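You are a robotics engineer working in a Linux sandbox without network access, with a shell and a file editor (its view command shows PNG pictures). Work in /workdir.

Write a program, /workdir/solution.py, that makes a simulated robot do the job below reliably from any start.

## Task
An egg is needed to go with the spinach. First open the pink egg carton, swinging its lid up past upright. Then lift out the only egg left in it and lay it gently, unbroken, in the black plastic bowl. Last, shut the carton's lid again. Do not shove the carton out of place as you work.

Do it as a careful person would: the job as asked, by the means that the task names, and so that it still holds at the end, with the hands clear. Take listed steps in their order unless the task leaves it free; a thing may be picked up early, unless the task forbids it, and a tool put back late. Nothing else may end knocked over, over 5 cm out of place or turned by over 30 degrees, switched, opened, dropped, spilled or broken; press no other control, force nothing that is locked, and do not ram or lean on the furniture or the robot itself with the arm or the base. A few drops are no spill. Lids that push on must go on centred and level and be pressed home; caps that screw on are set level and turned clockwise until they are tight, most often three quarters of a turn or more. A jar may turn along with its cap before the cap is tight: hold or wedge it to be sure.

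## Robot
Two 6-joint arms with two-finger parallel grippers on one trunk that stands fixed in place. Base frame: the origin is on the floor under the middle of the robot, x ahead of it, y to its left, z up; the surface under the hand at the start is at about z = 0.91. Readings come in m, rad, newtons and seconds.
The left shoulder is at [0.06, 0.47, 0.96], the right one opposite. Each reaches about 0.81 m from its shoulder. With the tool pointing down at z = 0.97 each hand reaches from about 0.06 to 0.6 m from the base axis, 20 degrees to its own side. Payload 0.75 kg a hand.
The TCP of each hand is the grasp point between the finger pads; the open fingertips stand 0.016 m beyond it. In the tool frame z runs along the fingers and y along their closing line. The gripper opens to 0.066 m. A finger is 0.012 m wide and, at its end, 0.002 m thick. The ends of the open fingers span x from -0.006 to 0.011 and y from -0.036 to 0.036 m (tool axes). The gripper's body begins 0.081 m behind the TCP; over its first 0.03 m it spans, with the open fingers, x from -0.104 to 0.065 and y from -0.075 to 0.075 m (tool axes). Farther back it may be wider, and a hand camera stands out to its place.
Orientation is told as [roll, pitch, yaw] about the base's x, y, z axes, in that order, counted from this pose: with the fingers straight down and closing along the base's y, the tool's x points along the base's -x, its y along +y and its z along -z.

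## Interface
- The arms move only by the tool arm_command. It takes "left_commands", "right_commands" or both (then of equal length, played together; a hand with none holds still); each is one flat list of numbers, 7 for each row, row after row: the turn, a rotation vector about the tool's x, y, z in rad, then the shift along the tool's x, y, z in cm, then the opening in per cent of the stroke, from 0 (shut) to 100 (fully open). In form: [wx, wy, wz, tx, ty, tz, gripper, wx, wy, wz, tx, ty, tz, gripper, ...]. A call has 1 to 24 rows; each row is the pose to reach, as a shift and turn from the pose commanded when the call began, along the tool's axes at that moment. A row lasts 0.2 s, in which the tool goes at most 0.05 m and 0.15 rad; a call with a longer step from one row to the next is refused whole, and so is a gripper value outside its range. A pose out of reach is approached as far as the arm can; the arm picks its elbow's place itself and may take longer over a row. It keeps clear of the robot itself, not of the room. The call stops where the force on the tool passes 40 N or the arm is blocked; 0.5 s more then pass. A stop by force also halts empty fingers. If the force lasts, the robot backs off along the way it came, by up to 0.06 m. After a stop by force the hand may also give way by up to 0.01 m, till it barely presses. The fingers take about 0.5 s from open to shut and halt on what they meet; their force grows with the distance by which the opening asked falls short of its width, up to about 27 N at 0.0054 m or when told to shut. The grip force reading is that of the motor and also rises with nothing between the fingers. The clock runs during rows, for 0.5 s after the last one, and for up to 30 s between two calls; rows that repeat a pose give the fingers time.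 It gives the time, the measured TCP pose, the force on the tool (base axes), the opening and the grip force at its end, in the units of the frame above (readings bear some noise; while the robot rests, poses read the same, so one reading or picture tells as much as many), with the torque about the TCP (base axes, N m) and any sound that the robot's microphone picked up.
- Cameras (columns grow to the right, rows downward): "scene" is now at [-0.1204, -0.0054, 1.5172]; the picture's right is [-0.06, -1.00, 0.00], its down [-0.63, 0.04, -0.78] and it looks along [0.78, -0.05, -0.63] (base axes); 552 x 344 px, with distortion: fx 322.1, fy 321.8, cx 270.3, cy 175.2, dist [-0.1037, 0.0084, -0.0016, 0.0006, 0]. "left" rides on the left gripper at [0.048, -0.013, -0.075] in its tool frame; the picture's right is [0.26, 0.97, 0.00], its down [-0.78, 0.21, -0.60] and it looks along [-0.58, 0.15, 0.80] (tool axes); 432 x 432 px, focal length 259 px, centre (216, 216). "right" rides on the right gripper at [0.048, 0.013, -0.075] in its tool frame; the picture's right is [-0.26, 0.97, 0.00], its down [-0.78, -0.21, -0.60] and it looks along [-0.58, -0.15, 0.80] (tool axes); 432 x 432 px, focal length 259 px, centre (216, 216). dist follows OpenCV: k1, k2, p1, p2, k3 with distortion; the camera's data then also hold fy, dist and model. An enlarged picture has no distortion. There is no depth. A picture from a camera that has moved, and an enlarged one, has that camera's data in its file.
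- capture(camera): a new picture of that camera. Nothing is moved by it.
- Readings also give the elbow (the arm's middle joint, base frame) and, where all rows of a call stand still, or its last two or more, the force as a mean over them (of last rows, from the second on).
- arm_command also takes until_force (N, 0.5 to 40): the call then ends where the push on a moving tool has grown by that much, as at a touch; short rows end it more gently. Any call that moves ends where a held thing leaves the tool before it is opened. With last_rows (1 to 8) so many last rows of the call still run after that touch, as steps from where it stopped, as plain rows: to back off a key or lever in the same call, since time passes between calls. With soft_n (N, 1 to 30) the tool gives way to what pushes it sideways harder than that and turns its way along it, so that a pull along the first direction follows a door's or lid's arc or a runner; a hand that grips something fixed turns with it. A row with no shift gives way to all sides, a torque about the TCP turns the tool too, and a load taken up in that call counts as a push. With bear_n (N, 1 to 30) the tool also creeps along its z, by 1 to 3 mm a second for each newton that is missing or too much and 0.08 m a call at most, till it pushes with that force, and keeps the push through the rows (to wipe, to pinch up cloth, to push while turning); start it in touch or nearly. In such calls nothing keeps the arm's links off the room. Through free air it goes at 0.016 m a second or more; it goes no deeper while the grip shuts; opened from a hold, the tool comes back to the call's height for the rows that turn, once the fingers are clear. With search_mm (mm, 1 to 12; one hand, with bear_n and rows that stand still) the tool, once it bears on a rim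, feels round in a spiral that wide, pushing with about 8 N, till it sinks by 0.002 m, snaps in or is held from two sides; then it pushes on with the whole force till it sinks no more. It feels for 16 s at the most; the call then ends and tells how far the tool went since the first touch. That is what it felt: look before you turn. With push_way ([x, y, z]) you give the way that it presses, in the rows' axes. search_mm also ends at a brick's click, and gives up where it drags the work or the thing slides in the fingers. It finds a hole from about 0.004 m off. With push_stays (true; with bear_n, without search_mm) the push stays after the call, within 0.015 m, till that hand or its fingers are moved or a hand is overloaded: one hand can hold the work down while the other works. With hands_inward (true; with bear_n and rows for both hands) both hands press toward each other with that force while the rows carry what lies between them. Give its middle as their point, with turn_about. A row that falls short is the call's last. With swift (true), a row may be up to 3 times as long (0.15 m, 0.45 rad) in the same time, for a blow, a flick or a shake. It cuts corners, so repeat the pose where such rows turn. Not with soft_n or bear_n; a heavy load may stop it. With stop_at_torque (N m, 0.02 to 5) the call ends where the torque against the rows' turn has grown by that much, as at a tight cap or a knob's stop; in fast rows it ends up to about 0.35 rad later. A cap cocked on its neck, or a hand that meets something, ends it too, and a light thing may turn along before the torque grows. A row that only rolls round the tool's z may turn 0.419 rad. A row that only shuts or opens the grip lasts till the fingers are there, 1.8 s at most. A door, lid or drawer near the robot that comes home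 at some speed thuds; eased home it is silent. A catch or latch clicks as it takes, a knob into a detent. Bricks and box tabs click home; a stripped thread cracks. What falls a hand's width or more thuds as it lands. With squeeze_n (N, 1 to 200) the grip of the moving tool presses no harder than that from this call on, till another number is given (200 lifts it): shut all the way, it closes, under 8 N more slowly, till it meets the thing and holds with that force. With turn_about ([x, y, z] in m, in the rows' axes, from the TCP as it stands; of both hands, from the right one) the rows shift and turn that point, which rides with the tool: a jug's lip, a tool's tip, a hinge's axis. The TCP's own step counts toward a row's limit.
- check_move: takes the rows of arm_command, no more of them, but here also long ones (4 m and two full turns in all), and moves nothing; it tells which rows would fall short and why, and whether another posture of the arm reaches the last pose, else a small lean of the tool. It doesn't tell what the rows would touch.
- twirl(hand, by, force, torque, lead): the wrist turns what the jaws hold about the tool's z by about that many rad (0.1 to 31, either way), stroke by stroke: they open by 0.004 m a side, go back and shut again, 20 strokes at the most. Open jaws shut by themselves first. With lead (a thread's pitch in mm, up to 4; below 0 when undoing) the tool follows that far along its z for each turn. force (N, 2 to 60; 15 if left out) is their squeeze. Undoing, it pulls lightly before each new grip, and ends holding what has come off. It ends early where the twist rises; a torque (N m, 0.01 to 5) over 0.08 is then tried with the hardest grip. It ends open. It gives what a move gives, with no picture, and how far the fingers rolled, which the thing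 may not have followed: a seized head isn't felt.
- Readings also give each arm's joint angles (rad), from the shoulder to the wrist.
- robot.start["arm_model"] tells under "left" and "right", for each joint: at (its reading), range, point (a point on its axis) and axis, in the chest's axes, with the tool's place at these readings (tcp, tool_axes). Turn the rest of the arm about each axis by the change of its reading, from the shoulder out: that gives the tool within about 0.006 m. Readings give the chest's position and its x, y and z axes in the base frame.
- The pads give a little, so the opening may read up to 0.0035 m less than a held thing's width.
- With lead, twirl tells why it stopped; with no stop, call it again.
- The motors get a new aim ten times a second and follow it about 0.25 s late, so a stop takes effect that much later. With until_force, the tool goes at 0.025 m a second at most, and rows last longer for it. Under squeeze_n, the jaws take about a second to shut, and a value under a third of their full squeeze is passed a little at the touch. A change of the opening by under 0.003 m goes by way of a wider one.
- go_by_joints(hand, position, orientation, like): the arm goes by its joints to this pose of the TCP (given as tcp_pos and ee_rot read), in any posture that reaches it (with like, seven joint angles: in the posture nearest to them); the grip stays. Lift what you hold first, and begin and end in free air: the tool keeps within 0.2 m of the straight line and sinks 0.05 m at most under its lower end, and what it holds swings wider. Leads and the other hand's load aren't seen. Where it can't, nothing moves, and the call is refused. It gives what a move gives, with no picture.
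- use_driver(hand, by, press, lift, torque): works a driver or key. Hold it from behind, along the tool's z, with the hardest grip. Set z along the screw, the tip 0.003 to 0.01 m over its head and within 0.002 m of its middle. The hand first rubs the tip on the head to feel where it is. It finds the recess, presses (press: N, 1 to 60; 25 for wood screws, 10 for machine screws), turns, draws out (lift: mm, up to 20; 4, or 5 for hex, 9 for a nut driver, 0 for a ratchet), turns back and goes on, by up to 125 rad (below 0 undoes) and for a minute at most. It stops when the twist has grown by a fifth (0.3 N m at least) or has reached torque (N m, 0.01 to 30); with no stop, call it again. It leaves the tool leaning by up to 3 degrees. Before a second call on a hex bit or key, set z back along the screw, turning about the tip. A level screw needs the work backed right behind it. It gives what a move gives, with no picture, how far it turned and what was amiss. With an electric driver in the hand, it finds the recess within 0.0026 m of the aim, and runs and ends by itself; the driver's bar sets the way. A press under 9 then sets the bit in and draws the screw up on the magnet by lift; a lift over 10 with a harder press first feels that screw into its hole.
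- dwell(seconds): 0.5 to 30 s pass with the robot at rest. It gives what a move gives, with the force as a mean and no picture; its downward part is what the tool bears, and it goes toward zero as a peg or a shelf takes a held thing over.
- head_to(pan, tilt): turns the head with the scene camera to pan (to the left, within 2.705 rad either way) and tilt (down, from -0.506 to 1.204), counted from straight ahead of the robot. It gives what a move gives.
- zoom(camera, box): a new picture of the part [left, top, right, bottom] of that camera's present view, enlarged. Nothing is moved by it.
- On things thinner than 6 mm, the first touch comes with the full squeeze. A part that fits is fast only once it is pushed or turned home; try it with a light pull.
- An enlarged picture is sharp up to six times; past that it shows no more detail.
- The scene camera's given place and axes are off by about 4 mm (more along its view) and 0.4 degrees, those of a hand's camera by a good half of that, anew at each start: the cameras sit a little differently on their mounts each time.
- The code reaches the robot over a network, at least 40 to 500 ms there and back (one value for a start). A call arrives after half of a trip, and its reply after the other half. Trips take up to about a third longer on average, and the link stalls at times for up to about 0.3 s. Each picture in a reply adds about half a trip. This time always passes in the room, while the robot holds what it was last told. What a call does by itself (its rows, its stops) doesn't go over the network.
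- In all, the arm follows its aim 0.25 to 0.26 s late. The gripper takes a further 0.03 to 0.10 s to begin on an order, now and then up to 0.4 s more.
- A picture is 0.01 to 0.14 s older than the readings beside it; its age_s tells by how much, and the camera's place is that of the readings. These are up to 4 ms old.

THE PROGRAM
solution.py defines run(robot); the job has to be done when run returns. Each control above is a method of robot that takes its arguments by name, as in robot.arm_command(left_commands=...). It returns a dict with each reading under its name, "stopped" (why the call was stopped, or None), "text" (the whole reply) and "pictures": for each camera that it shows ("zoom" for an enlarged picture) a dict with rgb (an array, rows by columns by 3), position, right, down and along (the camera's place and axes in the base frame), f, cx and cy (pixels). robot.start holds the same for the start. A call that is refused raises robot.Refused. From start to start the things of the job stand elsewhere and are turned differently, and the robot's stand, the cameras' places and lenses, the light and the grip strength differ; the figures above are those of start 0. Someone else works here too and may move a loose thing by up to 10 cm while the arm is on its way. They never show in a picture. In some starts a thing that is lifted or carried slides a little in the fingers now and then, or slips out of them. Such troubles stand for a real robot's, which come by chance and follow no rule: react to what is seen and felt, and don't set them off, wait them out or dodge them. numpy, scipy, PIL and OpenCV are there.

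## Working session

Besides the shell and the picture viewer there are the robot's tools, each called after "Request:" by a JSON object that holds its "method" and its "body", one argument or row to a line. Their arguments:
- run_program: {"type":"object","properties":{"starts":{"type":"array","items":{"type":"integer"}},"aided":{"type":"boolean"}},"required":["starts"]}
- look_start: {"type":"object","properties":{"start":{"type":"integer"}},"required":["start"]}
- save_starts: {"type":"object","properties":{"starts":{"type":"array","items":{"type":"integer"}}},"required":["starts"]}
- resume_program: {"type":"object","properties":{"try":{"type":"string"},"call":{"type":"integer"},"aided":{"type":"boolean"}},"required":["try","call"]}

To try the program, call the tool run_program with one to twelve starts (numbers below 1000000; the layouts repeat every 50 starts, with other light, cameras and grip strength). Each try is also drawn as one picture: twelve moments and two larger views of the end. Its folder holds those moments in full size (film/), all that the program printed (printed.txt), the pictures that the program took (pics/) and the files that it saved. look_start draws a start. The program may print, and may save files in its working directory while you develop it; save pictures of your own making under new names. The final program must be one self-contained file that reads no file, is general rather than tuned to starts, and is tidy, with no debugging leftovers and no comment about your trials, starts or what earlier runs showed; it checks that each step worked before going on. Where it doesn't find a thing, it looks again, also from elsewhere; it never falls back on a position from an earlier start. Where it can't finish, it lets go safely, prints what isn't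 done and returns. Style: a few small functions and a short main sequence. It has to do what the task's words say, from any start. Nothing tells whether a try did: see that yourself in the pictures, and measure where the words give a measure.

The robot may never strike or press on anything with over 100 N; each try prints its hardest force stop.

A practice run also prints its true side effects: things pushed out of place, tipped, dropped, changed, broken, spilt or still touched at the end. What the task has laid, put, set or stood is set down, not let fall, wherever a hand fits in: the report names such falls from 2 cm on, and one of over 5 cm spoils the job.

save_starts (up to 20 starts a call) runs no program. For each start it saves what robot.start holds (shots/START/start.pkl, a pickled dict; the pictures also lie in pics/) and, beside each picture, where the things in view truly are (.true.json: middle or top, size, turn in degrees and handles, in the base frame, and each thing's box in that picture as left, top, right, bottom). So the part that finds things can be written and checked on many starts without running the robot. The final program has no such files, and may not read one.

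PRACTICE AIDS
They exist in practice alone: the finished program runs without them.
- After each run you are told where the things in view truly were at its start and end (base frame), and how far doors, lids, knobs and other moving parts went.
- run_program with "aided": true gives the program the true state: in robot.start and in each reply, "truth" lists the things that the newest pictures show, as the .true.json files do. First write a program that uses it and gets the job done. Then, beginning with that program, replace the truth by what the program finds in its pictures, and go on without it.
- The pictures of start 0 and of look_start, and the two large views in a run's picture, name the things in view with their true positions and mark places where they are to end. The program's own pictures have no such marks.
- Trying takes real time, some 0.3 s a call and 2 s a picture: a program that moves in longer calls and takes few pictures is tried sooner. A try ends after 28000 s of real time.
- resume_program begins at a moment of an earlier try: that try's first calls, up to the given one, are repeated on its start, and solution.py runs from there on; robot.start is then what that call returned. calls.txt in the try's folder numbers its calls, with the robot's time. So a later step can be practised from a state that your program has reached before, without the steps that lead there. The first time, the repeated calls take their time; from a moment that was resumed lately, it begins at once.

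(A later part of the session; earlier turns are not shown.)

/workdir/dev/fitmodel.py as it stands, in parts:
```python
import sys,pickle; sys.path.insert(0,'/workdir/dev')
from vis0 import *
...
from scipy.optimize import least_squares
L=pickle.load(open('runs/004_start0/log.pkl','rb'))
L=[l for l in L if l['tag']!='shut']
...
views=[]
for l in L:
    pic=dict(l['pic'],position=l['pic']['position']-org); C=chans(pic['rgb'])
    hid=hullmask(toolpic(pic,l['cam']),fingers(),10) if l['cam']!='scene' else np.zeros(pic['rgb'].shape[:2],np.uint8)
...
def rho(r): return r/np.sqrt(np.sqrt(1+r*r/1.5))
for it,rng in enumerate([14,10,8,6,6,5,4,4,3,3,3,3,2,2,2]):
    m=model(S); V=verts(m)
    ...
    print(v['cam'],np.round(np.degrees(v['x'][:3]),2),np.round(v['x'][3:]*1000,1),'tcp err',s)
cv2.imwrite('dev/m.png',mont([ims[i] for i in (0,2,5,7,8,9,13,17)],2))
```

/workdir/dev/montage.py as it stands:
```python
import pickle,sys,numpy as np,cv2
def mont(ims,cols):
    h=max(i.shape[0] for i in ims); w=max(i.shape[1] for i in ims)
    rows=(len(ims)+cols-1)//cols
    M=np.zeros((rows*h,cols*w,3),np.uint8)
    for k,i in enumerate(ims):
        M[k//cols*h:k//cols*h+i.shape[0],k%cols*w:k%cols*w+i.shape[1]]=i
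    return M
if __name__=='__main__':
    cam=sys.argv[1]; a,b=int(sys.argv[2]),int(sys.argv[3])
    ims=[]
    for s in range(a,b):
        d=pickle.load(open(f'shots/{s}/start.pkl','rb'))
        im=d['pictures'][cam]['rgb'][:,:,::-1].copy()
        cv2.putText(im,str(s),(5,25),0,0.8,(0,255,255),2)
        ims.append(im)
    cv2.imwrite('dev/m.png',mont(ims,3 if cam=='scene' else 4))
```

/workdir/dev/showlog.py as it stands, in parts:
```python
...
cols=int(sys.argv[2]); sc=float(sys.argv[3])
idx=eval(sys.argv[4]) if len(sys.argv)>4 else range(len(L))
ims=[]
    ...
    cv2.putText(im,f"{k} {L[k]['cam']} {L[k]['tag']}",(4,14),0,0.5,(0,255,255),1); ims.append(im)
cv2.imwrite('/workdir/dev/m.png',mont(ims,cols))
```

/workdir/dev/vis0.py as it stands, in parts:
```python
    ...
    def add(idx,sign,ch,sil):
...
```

```bash
cd /workdir; sed -i 's/^L=\[l for l in L if l\[.tag.\]!=.shut.\]/L=[l for k,l in enumerate(L) if l["tag"]!="shut" and k!=5]/; s/(0,2,5,7,8,9,13,17)/(0,2,5,6,7,8,12,16)/; s/\[14,10,8,6,6,5,4,4,3,3,3,3,2,2,2\]/[14,10,8,6,6,5,4,4,3,3,3,2,2,2,2,2,2,2,2,2,2,2]/' dev/fitmodel.py; python3 dev/fitmodel.py | tail -19
mkdir -p src; cat > src/a_geo.py <<'E'
"""Open the egg carton, lay its egg in the black bowl and shut the carton again.

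The arms read their poses some degrees wrong, so every close move is aimed by fitting a
model of the thing to the hand camera's picture; each fit also teaches the arm its error.
"""
import itertools

import cv2
import numpy as np
from scipy.ndimage import gaussian_filter, map_coordinates
from scipy.spatial.transform import Rotation

TABLE = 0.91
UP = np.array([0.0, 0.0, 1.0])
deg = np.radians
norm = np.linalg.norm


class Trouble(Exception):
    """A step that could not be done."""


# ---------------------------------------------------------------- poses

def spin(vector):
    return Rotation.from_rotvec(vector).as_matrix()


def pose(position=(0, 0, 0), axes=np.eye(3)):
    T = np.eye(4)
    T[:3, :3], T[:3, 3] = axes, position
    return T


def place(T, points):
    return np.asarray(points) @ T[:3, :3].T + T[:3, 3]


def nudged(T, twist):
    """T turned about its own origin by twist[:3] and shifted by twist[3:] (base axes)."""
    return pose(T[:3, 3] + twist[3:6], spin(twist[:3]) @ T[:3, :3])


def shifted(T, shift):
    return pose(T[:3, 3] + shift, T[:3, :3])


def twist_to(A, B):
    return np.r_[Rotation.from_matrix(B[:3, :3] @ A[:3, :3].T).as_rotvec(), B[:3, 3] - A[:3, 3]]


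def tool_axes(heading, tilt, roll=0.0):
    """Fingers tilted from straight down towards a heading, then rolled about themselves."""
    return spin(heading * UP) @ spin([0, -tilt, 0]) @ np.diag([-1.0, 1.0, -1.0]) @ spin(roll * UP)


def tool_at(point, axes, offset):
    """The tool pose that brings the point `offset` of the tool to `point`."""
    return pose(point - axes @ offset, axes)


E
cat > src/b_arm.py <<'E'
# ---------------------------------------------------------------- arms

JOINTS = [0, 1, 3, 4, 5, 6]
STICTION = np.array([0.002, 0.013, 0.012, 0.005, 0.006, 0.004])   # rad that a joint trails its aim
ZERO_ERROR = deg([1.0, 1.5, 1.5, 3.0, 3.0, 2.0])                  # spread of a joint's zero
FLEX_ERROR = deg([0.2, 0.3, 0.4, 0.6, 0.6, 0.5])                  # ... and of its change with posture
STROKE = 0.066


class Arm:
    """One arm, moved by true tool poses: it allows for joint friction and its learnt error."""

    def __init__(self, robot, side):
        self.robot, self.side = robot, side
        model = robot.start["arm_model"][side]
        chest = np.array(robot.start["chest position"])
        self.zero, self.limits, self.axes, self.pivots = (
            np.array(model[key], float)[JOINTS] for key in ("at", "range", "axis", "point"))
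        self.pivots += chest
        self.axes /= norm(self.axes, axis=1)[:, None]
        self.rest = pose(model["tcp"] + chest, Rotation.from_matrix(np.transpose(model["tool_axes"])).as_matrix())
        self.shoulder = self.pivots[1]
        self.sign = np.sign(self.shoulder[1])
        self.sightings, self.weights = [], []
        self.mount = None
        self.opening = 100.0
        self.take(robot.start)
        self.aim = self.q.copy()

    def take(self, reply):
        self.q = np.array(reply[self.side + "_joint angles"])[JOINTS]
        self.gap = reply[self.side + "_finger_gap"]
        self.reply = reply

    def chain(self, q):
        """The tool pose as the motors read it, its Jacobian, and the joints' places."""
        R, t, axes, pivots = np.eye(3), np.zeros(3), [], []
        for turn, axis, pivot in zip(spin(self.axes * (q - self.zero)[:, None]), self.axes, self.pivots):
            axes.append(R @ axis)
            pivots.append(R @ pivot + t)
            R, t = R @ turn, t + R @ (pivot - turn @ pivot)
        T = pose(t, R) @ self.rest
        return T, np.hstack([axes, np.cross(axes, T[:3, 3] - pivots)]).T, np.array(pivots)

    @staticmethod
    def kinship(q1, J1, q2, J2):
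        """Covariance of the tool's errors in two postures."""
        near = np.exp(-np.sum((q1 - q2) ** 2) / 0.7)
        return J1 * (ZERO_ERROR ** 2 + FLEX_ERROR ** 2 * near) @ J2.T + np.diag([0, 0, 0, 1, 1, 0.2]) * 0.005 ** 2

    def true(self, q=None):
        q = self.q if q is None else q
        T, J, _ = self.chain(q)
        error = sum((self.kinship(q, J, *seen[:2]) @ w for seen, w in zip(self.sightings, self.weights)), np.zeros(6))
        return nudged(T, error)

    def learn(self, T, covariance):
        """Note that the tool truly is at T now."""
        read, J, _ = self.chain(self.q)
        noise = covariance + np.diag([0.002] * 3 + [0.0005] * 3) ** 2
        self.sightings = self.sightings[-15:] + [(self.q, J, twist_to(read, T), noise)]
        K = np.block([[self.kinship(*a[:2], *b[:2]) + (a[3] if a is b else 0) for b in self.sightings]
                      for a in self.sightings])
        self.weights = np.linalg.solve(K, np.concatenate([s[2] for s in self.sightings])).reshape(-1, 6)

    def solve(self, T, q=None):
        """Joint readings, near q, at which the tool truly is at T; None if there are none."""
        q = (self.q if q is None else q).copy()
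        scale = np.array([0.2, 0.2, 0.2, 1, 1, 1])
        for _ in range(40):
            miss = twist_to(self.true(q), T) * scale
            if norm(miss) < 1e-4:
                return q
            J = self.chain(q)[1] * scale[:, None]
            step = np.linalg.solve(J.T @ J + (1e-6 + 0.05 * miss @ miss) * np.eye(6), J.T @ miss)
            q = np.clip(q + step * min(1, 0.5 / norm(step)), *self.limits.T)
        return None

    def send(self, aims, opening=None, **options):
        """Play joint aims as rows of arm_command."""
        self.opening = self.opening if opening is None else opening
        for first in range(0, len(aims), 24):
            back, rows = np.linalg.inv(self.chain(self.aim)[0]), []
            for self.aim in aims[first:first + 24]:
                step = twist_to(np.eye(4), back @ self.chain(self.aim)[0])
                rows += [*step[:3], *100 * step[3:], self.opening]
            self.take(self.robot.arm_command(**{self.side + "_commands": [float(x) for x in rows]}, **options))
            if self.reply["stopped"]:
                self.aim = self.q.copy()
                raise Trouble(f"the {self.side} arm was stopped: {self.reply['stopped']}")

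    def follow(self, postures, speed=0.025):
        """Pass through postures, each joint's aim leading it by its friction."""
        aims, q, aim = [], self.q, self.aim
        for goal in postures:
            move = goal - q
            lead = np.clip(aim - q, -1.5 * STICTION, 1.5 * STICTION)
            lacking = np.clip(STICTION - lead * np.sign(move), 0, None)
            new = goal + (aim - q if len(postures) == 1 else lead) + lacking * np.clip(move / 0.004, -1, 1)
            gone = twist_to(self.chain(aim)[0], self.chain(new)[0])
            rows = int(max(norm(gone[3:]) / speed, norm(gone[:3]) / 0.1, np.abs(new - aim).max() / 0.12)) + 1
            aims += list(np.linspace(aim, new, rows + 1)[1:])
            q, aim = goal, new
        self.send(aims + [aim])

    def line(self, targets, q=None, step=0.02):
        """Postures along straight lines through tool poses; None if out of reach."""
        q = self.q if q is None else q
        T, postures = self.true(q), []
        for target in targets:
            way = twist_to(T, target)
            n = int(max(norm(way[3:]) / step, norm(way[:3]) / 0.15)) + 1
            for k in range(1, n + 1):
                q = self.solve(nudged(T, way * k / n), q)
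                if q is None:
                    return None
                postures.append(q)
            T = target
        return postures

    def go(self, *targets, speed=0.025, within=None):
        """Move through true tool poses; with `within`, creep on until the last is met that closely."""
        for _ in range(7):
            postures = self.line(targets)
            if postures is None:
                raise Trouble(f"the {self.side} arm cannot reach {targets[-1][:3, 3].round(2)}")
            self.follow(postures, speed)
            targets = targets[-1:]
            if within is None or norm(self.true()[:3, 3] - targets[0][:3, 3]) < within:
                return

    def grip(self, opening, rows=3, **options):
        self.send([self.aim] * rows, opening, **options)


E
cat > src/c_vis.py <<'E'
# ---------------------------------------------------------------- pictures

class View:
    """A picture with its camera; `at` is the camera's pose (x right, y down, z along)."""

    def __init__(self, picture):
        self.rgb = picture["rgb"].astype(np.float32)
        self.size = self.rgb.shape[:2]
        self.at = pose(picture["position"], Rotation.from_matrix(
            np.transpose([picture[key] for key in ("right", "down", "along")])).as_matrix())
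        self.focal = np.array([picture["f"], picture.get("fy", picture["f"])])
        self.centre = np.array([picture["cx"], picture["cy"]])
        self.dist = np.array(picture.get("dist", np.zeros(5)), float)
        self.hidden = np.zeros(self.size, bool)
        r, g, b = np.moveaxis(self.rgb, 2, 0)
        rose = np.minimum(r, b) - g
        self.maps = {
            "pink": gaussian_filter(rose, 0.7) / (gaussian_filter(np.maximum(r, b), 0.7) + 25),
            "rose": gaussian_filter(rose, 0.5) / 200,
            "light": gaussian_filter(self.rgb.mean(2), 0.5) / 500}

    def depth(self, points):
        return (points - self.at[:3, 3]) @ self.at[:3, 2]

    def project(self, points):
        local = (np.atleast_2d(points) - self.at[:3, 3]) @ self.at[:3, :3]
        flat = local[:, :2] / np.maximum(local[:, 2:], 0.005)
        r2 = np.minimum(np.sum(flat ** 2, 1, keepdims=True), 2)
        return flat * (1 + self.dist[0] * r2 + self.dist[1] * r2 ** 2) * self.focal + self.centre

    def on_level(self, pixels, z):
        """Where the rays through pixels meet the level plane at height z."""
        flat = bent = (np.atleast_2d(pixels) - self.centre) / self.focal
        for _ in range(6):
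            r2 = np.sum(flat ** 2, 1, keepdims=True)
            flat = bent / (1 + self.dist[0] * r2 + self.dist[1] * r2 ** 2)
        rays = np.c_[flat, np.ones(len(flat))] @ self.at[:3, :3].T
        return self.at[:3, 3] + rays * ((z - self.at[2, 3]) / np.minimum(rays[:, 2:], -1e-3))

    def cover(self, solids, grow=0, pad=0):
        """Mask of the convex solids."""
        mask = np.zeros(np.add(self.size, 2 * pad), np.uint8)
        for points in solids:
            if self.depth(points).min() > 0.005:
                corners = np.round((self.project(points) + pad - 0.5) * 8).astype(np.int32)
                cv2.fillConvexPoly(mask, cv2.convexHull(corners), 1, shift=3)
        return cv2.dilate(mask, disc(grow)) > 0

    def sample(self, image, pixels):
        return map_coordinates(image, [pixels[..., 1] - 0.5, pixels[..., 0] - 0.5], order=1, mode="nearest")

    def shows(self, pixels):
        x, y = np.clip(pixels.astype(int), 0, np.subtract(self.size[::-1], 1)).T
        return (np.minimum(x, y) > 2) & (x < self.size[1] - 3) & (y < self.size[0] - 3) & ~self.hidden[y, x]


def disc(radius):
    return cv2.getStructuringElement(cv2.MORPH_ELLIPSE, (2 * radius + 1,) * 2)


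def outline(view, solids, marks):
    """Points along the solids' joint outline and round the flat marks that face the camera.

    Gives each point as a weighting of the model's corners, its normal in the picture
    (from the bright side to the dark) and the name of the map in which its edge shows.
    """
    parts = [(points, None) for points in solids] + marks
    pixels, covered = view.project(corners_of((solids, marks))), view.cover(solids)
    ends, shares, normals, kinds, first = [], [], [], [], 0
    for points, kind in parts:
        loop, first = first + np.arange(len(points)), first + len(points)
        if kind is None:
            loop = loop[cv2.convexHull(pixels[loop].astype(np.float32), returnPoints=False)[:, 0]]
        else:
            face, sight = np.cross(points[1] - points[0], points[2] - points[1]), view.at[:3, 3] - points[0]
            if face @ sight < 0.25 * norm(face) * norm(sight):
                continue
        if view.depth(points).min() < 0.005:
            continue
        side = pixels[np.roll(loop, -1)] - pixels[loop]
        length = norm(side, axis=1) + 1e-9
        run = np.r_[0, np.cumsum(length)]
        along = np.arange(0, run[-1], 2.0 if kind else 4.0)
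        k = np.searchsorted(run, along, "right") - 1
        share = (along - run[k]) / length[k]
        spot, normal = pixels[loop[k]] + side[k] * share[:, None], side[k, ::-1] * [1, -1] / length[k, None]
        normal *= np.sign(np.sum(normal * (spot - pixels[loop].mean(0)), 1))[:, None]
        keep = view.shows(spot)
        if kind is None:
            keep &= view.sample(covered.astype(np.uint8), spot + 2 * normal) == 0
        else:
            keep &= np.abs(share - 0.5) < 0.35
        ends += list(np.c_[loop[k], np.roll(loop, -1)[k]][keep])
        shares += list(share[keep])
        normals += list(normal[keep] * (-1 if kind else 1))
        kinds += [kind] * keep.sum()
    blend = np.zeros((len(ends), len(pixels)))
    for row, (i, j), share in zip(blend, ends, shares):
        row[i], row[j] = 1 - share, share
    return blend, np.reshape(normals, (-1, 2)), np.array(kinds, object)


def corners_of(model):
    return np.vstack(model[0] + [points for points, _ in model[1]])


def nearest_edges(view, spots, normals, kinds, rim, reach):
    """How far along its normal each spot's edge lies, and how strong that is."""
    steps = np.arange(-reach - 1, reach + 1.01, 0.5)
    probes = spots[:, None] + steps[:, None] * normals[:, None]
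    values = np.zeros(probes.shape[:2])
    for kind in set(kinds):
        values[kinds == kind] = view.sample(view.maps[kind or rim], probes[kinds == kind])
    drop, steps = values[:, :-4] - values[:, 4:], steps[2:-2]
    peak = np.argmax(drop * (1 - 0.3 * (steps / reach) ** 2), 1)
    strength = drop[np.arange(len(drop)), peak]
    weight = np.clip(drop - 0.6 * strength[:, None], 0, None) * (np.abs(steps - steps[peak, None]) <= 2)
    return weight @ steps / (weight.sum(1) + 1e-9), strength


def fit(view, model, start, spread, rims, reaches, faint=0.02):
    """Fit model(x) -> (solids, marks) to the picture's edges; x is held to start by its spread.

    Gives x, its covariance, and the share of the outline that lies on an edge.
    """
    x, prior = np.array(start, float), np.diag(1 / np.square(spread))
    for reach in reaches:
        shape = model(x)
        blend, normals, kinds = outline(view, *shape)
        if len(blend) < 12:
            return x, np.linalg.inv(prior), 0.0
        spots = view.project(blend @ corners_of(shape))
        miss, strength = nearest_edges(view, spots, normals, kinds, rims[reach <= 2], reach)
        J = np.transpose([np.sum((view.project(blend @ corners_of(model(x + d))) - spots) * normals, 1) / 1e-4
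                          for d in 1e-4 * np.eye(len(x))])
        weight = 0.15 * (strength > faint) / (1 + (miss / max(0.8, reach / 3)) ** 2)
        information = J.T * weight @ J + prior
        x += np.linalg.solve(information, J.T @ (weight * miss) - prior @ (x - start))
    return x, np.linalg.inv(information), np.mean((strength > faint) & (np.abs(miss) < 1.2))


# ---------------------------------------------------------------- the hand's camera

# A finger's corners in tool axes, y counted outward from the jaw's gap.
FINGER = np.array([[8.2, 0, 16.6], [-1.8, 0, 16.7], [1.7, 2, -1.2], [-27, 6.9, -55], [19, 7.1, -42],
                   [11, 6.8, -48], [-17.8, 7, -58], [9.1, 3.7, 12], [16.7, 19.3, -25],
                   [25, 32, -58], [-29, 32, -58]]) / 1000
FINGER_EDGES = np.array([[0, 1], [1, 3], [0, 4], [2, 5], [2, 6], [7, 8]])


def fingers(gap):
    return [(FINGER + [0, gap / 2, 0]) * [1, side, 1] for side in (-1, 1)]


def nominal_mount(arm):
    along, right = np.array([-0.577, 0.153 * arm.sign, 0.802]), np.array([0.256 * arm.sign, 0.967, 0])
    axes = Rotation.from_matrix(np.transpose([right, np.cross(along, right), along])).as_matrix()
    return pose([0.048, -0.013 * arm.sign, -0.075], axes)


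def find_mount(arm, views):
    """Where the camera truly sits on the tool, from the open fingers' edges in its pictures."""
    view = views[0]
    kept, view.at = view.at, nominal_mount(arm)
    ends = np.vstack([finger[FINGER_EDGES] for finger in fingers(STROKE)])
    share = np.linspace(0.08, 0.92, 14)[:, None, None]
    points = (ends[:, 0] * (1 - share) + ends[:, 1] * share).reshape(-1, 3)
    course = view.project(points + 0.01 * np.tile(ends[:, 1] - ends[:, 0], (len(share), 1))) - view.project(points)
    normals = course[:, ::-1] * [1, -1] / norm(course, axis=1)[:, None]
    offset = np.zeros(3)
    for span, blur in ((0.007, 2.0), (0.001, 0.8)):
        spots = view.project(points - offset)
        J = np.transpose([np.sum((view.project(points - offset - d) - spots) * normals, 1) / 1e-4
                          for d in 1e-4 * np.eye(3)])
        probes = spots[:, None] + np.arange(-40.5, 40.6, 0.5)[:, None] * normals[:, None]
        tones = np.array([[v.sample(np.sqrt(gaussian_filter(v.rgb[..., c], 0.7) + 8), probes)
                           for c in range(3)] for v in views])
        edge = gaussian_filter(np.minimum(norm(tones[..., 2:] - tones[..., :-2], axis=1), blur ** -1 * 2).mean(0), (0, blur))
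        trials = np.array(list(itertools.product(np.linspace(-span, span, 23), repeat=3)))
        where = np.clip(np.round((trials @ J.T + 40) * 2).astype(int), 0, 160)
        offset = offset + trials[edge[np.arange(len(points)), where].mean(1).argmax()]
    view.at = kept
    return shifted(nominal_mount(arm), offset)


def hand_view(arm):
    """A picture from the hand, its camera placed by the arm's true pose and its fingers hidden."""
    arm.take(arm.robot.dwell(seconds=0.5))
    view = View(arm.robot.capture(camera=arm.side)["pictures"][arm.side])
    if arm.mount is None:
        arm.mount = find_mount(arm, [view, View(arm.robot.start["pictures"][arm.side])])
    view.at = arm.true() @ arm.mount
    view.hidden = view.cover([place(arm.true(), finger) for finger in fingers(arm.gap)], grow=6)
    return view


def best_swing(view, solids, score, reach):
    """The turn about the camera, of up to `reach` pixels, that lays the solids on the best score."""
    match = cv2.matchTemplate(view.cover(solids, pad=reach).astype(np.float32),
                              (score * ~view.hidden).astype(np.float32), cv2.TM_CCORR)
    down, right = reach - np.array(np.unravel_index(match.argmax(), match.shape))
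    return view.at[:3, :3] @ [-down, right, 0] / view.focal[0]


# ---------------------------------------------------------------- the carton

HINGE = np.array([0.053, 0.0, 0.040])     # in the carton's frame: x to the back, z up from the table
LID_DEPTH, HALF_LENGTH, CELL = 0.106, 0.148, 0.048
AJAR = deg(6.8)                           # the lid at rest on its flap


def rounded(front, back, half, z, radius=0.011):
    angles = (np.arange(4)[:, None] + np.linspace(0, 1, 4)).ravel() * np.pi / 2
    x = np.repeat([back - radius, front + radius, front + radius, back - radius], 4)
    y = np.repeat([half - radius, half - radius, radius - half, radius - half], 4)
    return np.c_[x + radius * np.cos(angles), y + radius * np.sin(angles), np.full(16, z)]


def lathe(profile, sides=16):
    """A solid of revolution about z from (radius, height) pairs."""
    angles = np.arange(sides) * 2 * np.pi / sides
    return np.vstack([np.c_[r * np.cos(angles), r * np.sin(angles), np.full(sides, z)] for r, z in profile])


CELLS = np.array([[(i - 0.5) * CELL, (j - 2.5) * CELL, 0] for i in range(2) for j in range(6)])
CUP = lathe([(0.0120, 0), (0.0170, 0.005), (0.0213, 0.015), (0.0255, 0.028), (0.0245, 0.036)])
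TRAY = [CUP + cell for cell in CELLS] + [
    np.vstack([rounded(-0.053, 0.053, HALF_LENGTH, z, 0.006) for z in (0.036, 0.040)])]
LID = [np.vstack([rounded(-LID_DEPTH, 0, HALF_LENGTH, z) for z in (0, 0.003)]),
       np.vstack([rounded(-0.102, -0.004, 0.144, 0.003), rounded(-0.0942, -0.0115, 0.137, 0.0293)])]
LID_MARKS = [(np.array([[-0.0818, -0.0513], [-0.0584, -0.0513], [-0.0584, 0.0563], [-0.0818, 0.0563]]) @ np.eye(2, 3)
              + 0.0293 * UP, "rose")] + [
    (np.array([[-0.0971, y + 0.0087, 0.0072], [-0.0971, y - 0.0087, 0.0072],
               [-0.0956, y - 0.0087, 0.0164], [-0.0956, y + 0.0087, 0.0164]]), "light") for y in (-CELL, CELL)]


def lid_frame(carton, angle):
    return carton @ pose(HINGE, spin([0, angle, 0]))


def carton_model(carton, angle):
    lid = lid_frame(carton, angle)
    return ([place(carton, part) for part in TRAY] + [place(lid, part) for part in LID],
            [(place(lid, points), kind) for points, kind in LID_MARKS])


def pink_score(view):
    return np.clip((view.maps["pink"] - 0.04) / 0.04, -1, 1)


def sight_carton(arm, carton, angle):
    """Fit the carton in the hand's picture, and so learn where the hand truly is."""
    view, tool = hand_view(arm), arm.true()
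    first = not arm.sightings
    swing = best_swing(view, carton_model(carton, angle)[0], pink_score(view), 60 if first else 16)
    start = np.r_[-swing, np.cross(-swing, tool[:3, 3] - view.at[:3, 3]), angle]

    def model(x):
        return carton_model(tool @ np.linalg.inv(nudged(tool, x)) @ carton, x[6])

    x, covariance, share = fit(view, model, start, [0.05] * 3 + [0.01] * 3 + [0.02], ("pink", "rose"),
                               [12, 8, 6, 4, 3, 2, 2, 2])
    debug(view, model(x), f"sight {arm.side} share {share:.2f} x {np.round(x[:3] * 57.3, 1)} {np.round(x[3:6] * 1000, 1)} lid {x[6] * 57.3:.1f} sd {np.round(np.sqrt(np.diag(covariance))[3:6] * 1000, 1)}")
    if share > 0.5:
        arm.learn(nudged(tool, x), covariance[:6, :6])
    return share > 0.5


E
cat > dev/devhooks.py <<'E'
# ---- development hooks
import pickle as _pk
_LOG = []
def debug(view, shape, text):
    print('  [%d]' % len(_LOG), text)
    spots = np.zeros((0, 2))
    if shape is not None:
        blend, normals, kinds = outline(view, *shape)
        if len(blend): spots = view.project(blend @ corners_of(shape))
    _LOG.append(dict(rgb=view.rgb.astype(np.uint8), at=view.at, focal=view.focal, centre=view.centre, dist=view.dist, hidden=np.packbits(view.hidden), spots=spots, text=text))
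def dump(extra=None): _pk.dump((_LOG, extra), open('log.pkl', 'wb'))
def truth(rep): return {t['name']: t for t in rep.get('truth', [])}
def tell(arm, tag=''):
    T = truth(arm.reply); g = lambda n, k: T.get(n, {}).get(k)
    print(tag, 't', arm.reply['t'], 'tool', arm.true()[:3, 3].round(4), 'q', arm.q.round(2), 'gap', arm.gap, 'F', arm.reply[arm.side + '_wrist_force'], '| lid', g('egg carton lid', 'now'), 'carton', g('egg carton', 'centre'), g('egg carton', 'yaw'), g('egg carton', 'tilt'), 'egg', g('egg', 'centre'), g('egg', 'tilt'), arm.reply.get('sound', ''))
def peek(robot, point, half=60, text='scene'):
    v = View(robot.start['pictures']['scene']); u, w = v.project(point)[0]
    z = View(robot.zoom(camera='scene', box=[int(u - half), int(w - half * .62), int(u + half), int(w + half * .62)])['pictures']['zoom'])
    debug(z, None, text)
E
cat > dev/sl.py <<'E'
import sys,pickle,cv2,numpy as np,glob
sys.path.insert(0,'/workdir/dev')
from montage import mont
# sl.py run cols scale [index expr | text filter]
ims=[]; cols=int(sys.argv[2]); sc=float(sys.argv[3])
for run in sys.argv[1].split(','):
  for d in sorted(glob.glob('/workdir/runs/'+run+'*')):
    try: L,_=pickle.load(open(d+'/log.pkl','rb'))
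    except Exception as e: print(d,e); continue
    a=sys.argv[4] if len(sys.argv)>4 else 'range(len(L))'
    idx=[k for k,l in enumerate(L) if any(w in l['text'] for w in a[1:].split('|'))] if a[0]=='/' else eval(a)
    if len(sys.argv)>5: idx=eval('idx'+sys.argv[5])
    for k in idx:
        if k>=len(L): continue
        im=cv2.resize(L[k]['rgb'][:,:,::-1],None,fx=sc,fy=sc,interpolation=cv2.INTER_CUBIC if sc>1 else cv2.INTER_AREA)
        for u in L[k]['spots']: cv2.circle(im,tuple((u*sc).astype(int)),1 if sc>1.2 else 0,(0,255,0),-1)
        cv2.putText(im,f"{d.split('/')[-1]} {k} {L[k]['text'][:40]}",(4,14),0,0.45,(0,255,255),1); ims.append(im)
cv2.imwrite('/workdir/dev/m.png',mont(ims,cols))
E
cat > dev/e4.py <<'E'
TIP = np.array([0.0032, 0, 0.0166])
def run(robot):
    try: main(robot)
    finally: dump()
def main(robot):
    arm = Arm(robot, 'right')
    c = truth(robot.start)['egg carton']['centre']; carton = pose([c[0], c[1], TABLE])
    arm.go(tool_at(place(carton, [0, 0, 0.05]), tool_axes(0, deg(35)), [0, 0, 0.18]))
    sight_carton(arm, carton, AJAR); print('mount', (arm.mount - nominal_mount(arm))[:3, 3].round(4))
    R = tool_axes(deg(0), deg(68), deg(-90)); print(R.round(2))
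    low = TIP + [0, -np.sign(R[2, 1]) * STROKE / 2, 0]
    at = lambda x, z: tool_at(place(carton, [x, -0.09, z]), R, low)
    arm.go(at(-0.12, 0.10)); tell(arm); sight_carton(arm, carton, AJAR)
    arm.go(at(-0.085, 0.046), within=0.002); tell(arm); sight_carton(arm, carton, AJAR)
    arm.go(at(-0.062, 0.046), within=0.001); tell(arm); sight_carton(arm, carton, AJAR)
    peek(robot, place(carton, [-0.03, -0.08, 0.05]))
    for x in (-0.056, -0.052, -0.049, -0.046):
        arm.go(at(x, 0.046), within=0.001); tell(arm, x)
    sight_carton(arm, carton, AJAR)
    for a in (10, 15, 20, 30, 40):
        arm.go(at(0.053 - 0.098 * np.cos(deg(a)), 0.04 + 0.098 * np.sin(deg(a))), within=0.002); tell(arm, a)
    debug(hand_view(arm), None, 'lifted'); peek(robot, place(carton, [-0.0, -0.04, 0.05]), 80)
    arm.go(at(-0.06, 0.1)); tell(arm, 'back'); arm.take(robot.dwell(seconds=2)); tell(arm)
    debug(hand_view(arm), None, 'back'); peek(robot, place(carton, [-0.0, -0.04, 0.05]), 80)
E
cat src/a_geo.py src/b_arm.py src/c_vis.py dev/devhooks.py dev/e4.py > solution.py
cat > dev/offl.py <<'E'
import sys,pickle,time; sys.path.insert(0,'/workdir')
from solution import *
class R: pass
for s in range(4):
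    r=R(); r.start=pickle.load(open(f'shots/{s}/start.pkl','rb'))
    for h in ('right','left'):
        a=Arm(r,h); t=time.time(); m=find_mount(a,[View(r.start['pictures'][h])]); print(s,h,((m-nominal_mount(a))[:3,3]*1000).round(2),round(time.time()-t,2))
r.start=pickle.load(open(f'shots/0/start.pkl','rb')); a=Arm(r,'right'); carton=pose([.45,-.17,.91])
for roll in (90,-90):
    Rr = tool_axes(deg(0), deg(68), deg(roll)); low = TIP + [0, -np.sign(Rr[2, 1]) * STROKE / 2, 0]
    t=time.time(); P=a.line([tool_at(place(carton, [0, 0, 0.05]), tool_axes(0, deg(35)), [0, 0, 0.18]),tool_at(place(carton, [-.12, -0.09, .1]), Rr, low),tool_at(place(carton, [-.05, -0.09, .046]), Rr, low)])
    print(roll,Rr.round(2),time.time()-t); print(np.round(P[::3],2))
E
python3 dev/offl.py
```

```text
 0.24 0.22 0.44]
{'lf0': -0.1062, 'lf1': 0.0006, 'lfy': 0.1481, 'lfr': 0.0111, 'lfz0': -0.0, 'lfz1': 0.0029, 'ls0': -0.1023, 'ls1': -0.0028, 'lsy': 0.148, 'lt0': -0.0942, 'lt1': -0.0113, 'lty': 0.1371, 'ltr': 0.011, 'ltz': 0.0294, 'la0': -0.0818, 'la1': -0.0583, 'lay0': -0.0512, 'lay1': 0.0562, 'wy': 0.0483, 'wh': 0.0087, 'wz0': 0.0073, 'wz1': 0.0164, 'wx0': -0.0971, 'wx1': -0.0956, 'b0': -0.0526, 'b1': 0.0539, 'by': 0.1477, 'br': 0.0077, 'bz0': 0.0356, 'bz1': 0.04, 'cx': 0.024, 'cy': 0.048, 'r0': 0.0122, 'r1': 0.0174, 'r2': 0.0217, 'r3': 0.0267, 'r4': 0.0235}
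right [4.86 0.74 0.54] [-7.3  3.2  6.7] tcp err [-8.1 10.1  5.2]
right [4.99 0.69 0.27] [-4.2  1.2  6.2] tcp err [-5.1  8.7  5.1]
right [5.05 0.82 0.5 ] [-3.2 -1.1  3.8] tcp err [-4.4  6.7  2.9]
right [ 5.05  0.11 -0.12] [-6.7  1.5  5.9] tcp err [-6.8  8.2  4.9]
right [4.96 1.39 0.43] [-6.4  1.8  5.4] tcp err [-8.3  8.6  4.7]
right [4.38 1.87 0.58] [-13.    3.1   4.3] tcp err [-14.4   7.3   2.1]
right [3.59 3.17 0.97] [-14.   1.  -0.] tcp err [-15.    3.7  -5.5]
right [2.97 3.51 0.55] [-15.6   0.2  -2.6] tcp err [-15.8   1.3  -8.7]
right [ 3.32 -2.48 -2.11] [-5.  -2.9  1.5] tcp err [-1.8 -3.4  7.2]
right [ 3.65 -2.56 -1.33] [-3.7 -5.2 -1. ] tcp err [ 0.2 -2.5  4.5]
right [ 4.49 -0.9   0.74] [-4.4 -0.6  3. ] tcp err [-3.4  5.9  4.5]
scene [-0.01 -0.34 -0.04] [ 5.7 -1.5  1.2] tcp err 
scene [ 0.11 -0.34  0.03] [ 5.6 -3.1  1.5] tcp err 
scene [-0.09 -0.3  -0.11] [4.2 0.5 3.1] tcp err 
left [ 2.45 -1.35 -1.13] [2.5 1.4 2.5] tcp err [2.5 3.  0.5]
left [ 2.67 -1.37 -2.01] [-1.   0.8 -2.2] tcp err [-3.2  1.9 -5.9]
left [ 2.62 -1.61 -2.04] [-0.7  0.  -3.5] tcp err [-2.8  1.1 -7. ]
0 right [1.91 2.18 1.09] 0.16
0 left [ 3.82 -1.09 -2.91] 0.14
1 right [-2.36  0.27  3.64] 0.12
1 left [-1.36  3.73  0.91] 0.12
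2 right [-0.82 -0.55  0.55] 0.11
2 left [-3.    1.64  1.  ] 0.12
3 right [-0.27 -0.91 -1.09] 0.12
3 left [ 0.55  0.09 -2.36] 0.14
90 [[-0.    0.37  0.93]
 [ 1.    0.    0.  ]
 [-0.    0.93 -0.37]] 0.04032015800476074Traceback (most recent call last):
  File "/workdir/dev/offl.py", line 12, in <module>
    print(roll,Rr.round(2),time.time()-t); print(np.round(P[::3],2))
                                                          ~^^^^^
TypeError: 'NoneType' object is not subscriptable
```

```bash
cd /workdir; sed -i 's/print(np.round(P\[::3\],2))/print(P and np.round(P[::3],2))/' dev/offl.py; python3 dev/offl.py | tail -20
```

```text
1 left [-1.36  3.73  0.91] 0.06
2 right [-0.82 -0.55  0.55] 0.06
2 left [-3.    1.64  1.  ] 0.06
3 right [-0.27 -0.91 -1.09] 0.06
3 left [ 0.55  0.09 -2.36] 0.06
90 [[-0.    0.37  0.93]
 [ 1.    0.    0.  ]
 [-0.    0.93 -0.37]] 0.017960309982299805
None
-90 [[-0.   -0.37  0.93]
 [-1.    0.    0.  ]
 [-0.   -0.93 -0.37]] 0.01351475715637207
[[ 0.9   0.05  1.22 -0.1   1.8   0.87]
 [ 1.02 -0.03  1.5  -0.41  1.42  1.02]
 [ 1.09 -0.07  1.69 -0.67  1.3   0.97]
 [ 1.14 -0.13  1.87 -0.87  1.25  0.77]
 [ 1.19 -0.2   2.08 -1.08  1.19  0.59]
 [ 1.21 -0.28  2.3  -1.3   1.11  0.43]
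 [ 1.1  -0.23  2.39 -1.48  0.98  0.46]
 [ 0.95 -0.08  2.37 -1.66  0.86  0.62]]
```

Request:
{"method": "run_program", "body": {
  "starts": [0],
  "aided": true
}}

```text
start 0: the program ran to its end; ended at 67 s after 50 calls; force stops 0; side effects: none; picture: runs/006_start0/film.png
truly, at the start (base frame, m): egg carton lid middle [0.453, -0.17, 0.979], turned to 6.8 degrees (shut 0.0, open 165.0); black plastic bowl middle [0.338, 0.123, 0.939], turned -74.0 degrees; egg carton middle [0.45, -0.17, 0.93], turned -90.0 degrees; spinach leaf middle [0.596, 0.322, 0.918], turned -69.0 degrees; salad tub lid middle [0.675, 0.298, 0.999], turned 11.0 degrees
truly, at the end (base frame, m): egg carton lid middle [0.478, -0.17, 1.002], turned to 41.1 degrees (shut 0.0, open 165.0); egg middle [0.426, -0.146, 0.945], turned -138.0 degrees; black plastic bowl middle [0.338, 0.123, 0.939], turned -74.0 degrees; egg carton middle [0.45, -0.17, 0.93], turned -90.0 degrees; spinach leaf middle [0.617, -0.458, 0.973], turned 107.0 degrees; spinach leaf middle [0.593, -0.479, 0.977], turned -42.0 degrees; spinach leaf middle [0.618, -0.465, 0.975], turned 104.0 degrees; spinach leaf middle [0.589, -0.49, 0.971], turned -47.0 degrees; spinach leaf middle [0.572, -0.517, 0.979], turned 10.0 degrees; spinach leaf middle [0.579, -0.53, 0.98], turned -169.0 degrees; spinach leaf middle [0.647, -0.456, 0.964], turned -108.0 degrees; spinach leaf middle [0.657, -0.453, 0.973], turned 84.0 degrees; spinach leaf middle [0.664, -0.456, 0.979], turned 80.0 degrees; spinach leaf middle [0.682, -0.452, 0.967], turned 108.0 degrees; spinach leaf middle [0.629, -0.514, 0.971], turned -22.0 degrees; spinach leaf middle [0.58, -0.562, 0.974], turned -140.0 degrees
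truly, parts that move: egg carton lid turns from 0 (shut) to 165 (open) degrees: 6.8 at the start, 6.8 to 41.1 on the way, 41.1 at the end; seasoning jar flip lid turns from 0 (shut) to 150 (open) degrees: -0 at the start, -0 to -0 on the way, -0 at the end
.5 1.2]
 t 25.8 tool [ 0.3853 -0.2562  0.994 ] q [ 0.99 -0.06  2.36 -1.73  0.94  0.66] gap 0.0661 F [-1.8, -0.1, 1.2] | lid 6.8 carton [0.45, -0.17, 0.93] -90.0 0 egg None None 
  [3] sight right share 0.77 x [-0.  -0.8  0. ] [-0.3  0.3 -0.5] lid 6.6 sd [0.5 0.3 1. ]
  [4] scene
-0.056 t 37.6 tool [ 0.391  -0.257   0.9932] q [ 0.96 -0.06  2.35 -1.75  0.92  0.66] gap 0.0661 F [2.4, 6.7, 2.8] | lid 6.8 carton [0.45, -0.17, 0.93] -90.0 0 egg [0.426, -0.146, 0.945] 1 
-0.052 t 38.9 tool [ 0.395  -0.257   0.9924] q [ 0.95 -0.05  2.34 -1.75  0.9   0.66] gap 0.0661 F [-10.7, -9.6, 0.2] | lid 6.8 carton [0.45, -0.17, 0.93] -90.0 0 egg [0.426, -0.146, 0.945] 1 
-0.049 t 40.2 tool [ 0.3979 -0.2577  0.993 ] q [ 0.94 -0.04  2.34 -1.75  0.91  0.66] gap 0.0661 F [-8.0, -11.0, 1.4] | lid 6.8 carton [0.45, -0.17, 0.93] -90.0 0 egg [0.426, -0.146, 0.945] 1 
-0.046 t 49.3 tool [ 0.4011 -0.2559  0.9941] q [ 0.94 -0.04  2.33 -1.76  0.9   0.66] gap 0.0661 F [1.0, -2.1, 2.0] | lid 6.8 carton [0.45, -0.17, 0.93] -90.0 0 egg [0.426, -0.146, 0.945] 1 
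  [5] sight right share 0.79 x [ 0.1 -0.5  0.1] [-0.3 -0.3 -1.3] lid 6.5 sd [0.4 0.4 0.9]
10 t 52.5 tool [ 0.4038 -0.2555  1.0027] q [ 0.93 -0.06  2.3  -1.71  0.89  0.59] gap 0.0661 F [-0.9, 0.7, -11.6] | lid 9.7 carton [0.45, -0.17, 0.93] -90.0 0 egg [0.426, -0.146, 0.945] 1 
15 t 53.8 tool [ 0.4053 -0.2559  1.012 ] q [ 0.92 -0.08  2.29 -1.69  0.88  0.55] gap 0.0661 F [-1.5, 1.3, -11.8] | lid 15.0 carton [0.45, -0.17, 0.93] -90.0 0 egg [0.426, -0.146, 0.945] 2 
20 t 55.1 tool [ 0.4083 -0.2566  1.0202] q [ 0.91 -0.09  2.26 -1.66  0.88  0.5 ] gap 0.0661 F [2.0, -0.4, -9.7] | lid 19.8 carton [0.45, -0.17, 0.93] -90.0 0 egg [0.426, -0.146, 0.945] 2 
30 t 56.4 tool [ 0.4146 -0.2551  1.0355] q [ 0.9  -0.1   2.22 -1.62  0.86  0.42] gap 0.0661 F [-1.3, 2.0, -9.3] | lid 29.1 carton [0.45, -0.17, 0.93] -90.0 0 egg [0.426, -0.146, 0.945] 2 
40 t 57.6 tool [ 0.426  -0.2561  1.0513] q [ 0.87 -0.11  2.17 -1.58  0.84  0.35] gap 0.0661 F [-1.0, 1.7, -10.9] | lid 39.7 carton [0.45, -0.17, 0.93] -90.0 0 egg [0.426, -0.146, 0.945] 2 
  [6] lifted
  [7] scene
back t 61.6 tool [ 0.3845 -0.2577  1.0472] q [ 0.98 -0.18  2.27 -1.54  0.94  0.37] gap 0.0661 F [10.8, 11.7, -1.0] | lid 41.1 carton [0.45, -0.17, 0.93] -90.0 0 egg [0.426, -0.146, 0.945] 2 
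 t 64.4 tool [ 0.384  -0.2586  1.0458] q [ 0.98 -0.18  2.27 -1.54  0.94  0.37] gap 0.0661 F [10.2, 9.2, -1.7] | lid 41.1 carton [0.45, -0.17, 0.93] -90.0 0 egg [0.426, -0.146, 0.945] 2 
  [8] back
  [9] scene
```

```bash
cd /workdir; head -8 runs/006_start0/printed.txt; python3 dev/sl.py 006 4 1
```

```text
  [0] sight right share 0.40 x [7.  1.7 7. ] [-6.7  3.2 -2.8] lid 7.2 sd [1.8 3.8 4.2]
mount [0.0019 0.0022 0.0011]
[[-0.   -0.37  0.93]
 [-1.    0.    0.  ]
 [-0.   -0.93 -0.37]]
 t 10.6 tool [ 0.3256 -0.2588  1.0464] q [ 1.21 -0.32  2.39 -1.38  1.09  0.37] gap 0.0661 F [4.6, 14.4, 0.4] | lid 6.8 carton [0.45, -0.17, 0.93] -90.0 0 egg None None 
  [1] sight right share 0.88 x [1.5 4.2 0.7] [-14.   -1.8  -9.3] lid 6.8 sd [1.  1.1 2.1]
 t 14.5 tool [ 0.3622 -0.2575  0.9925] q [ 1.04 -0.11  2.41 -1.66  0.96  0.64] gap 0.0661 F [-6.6, -6.3, 2.8] | lid 6.8 carton [0.45, -0.17, 0.93] -90.0 0 egg None None 
```

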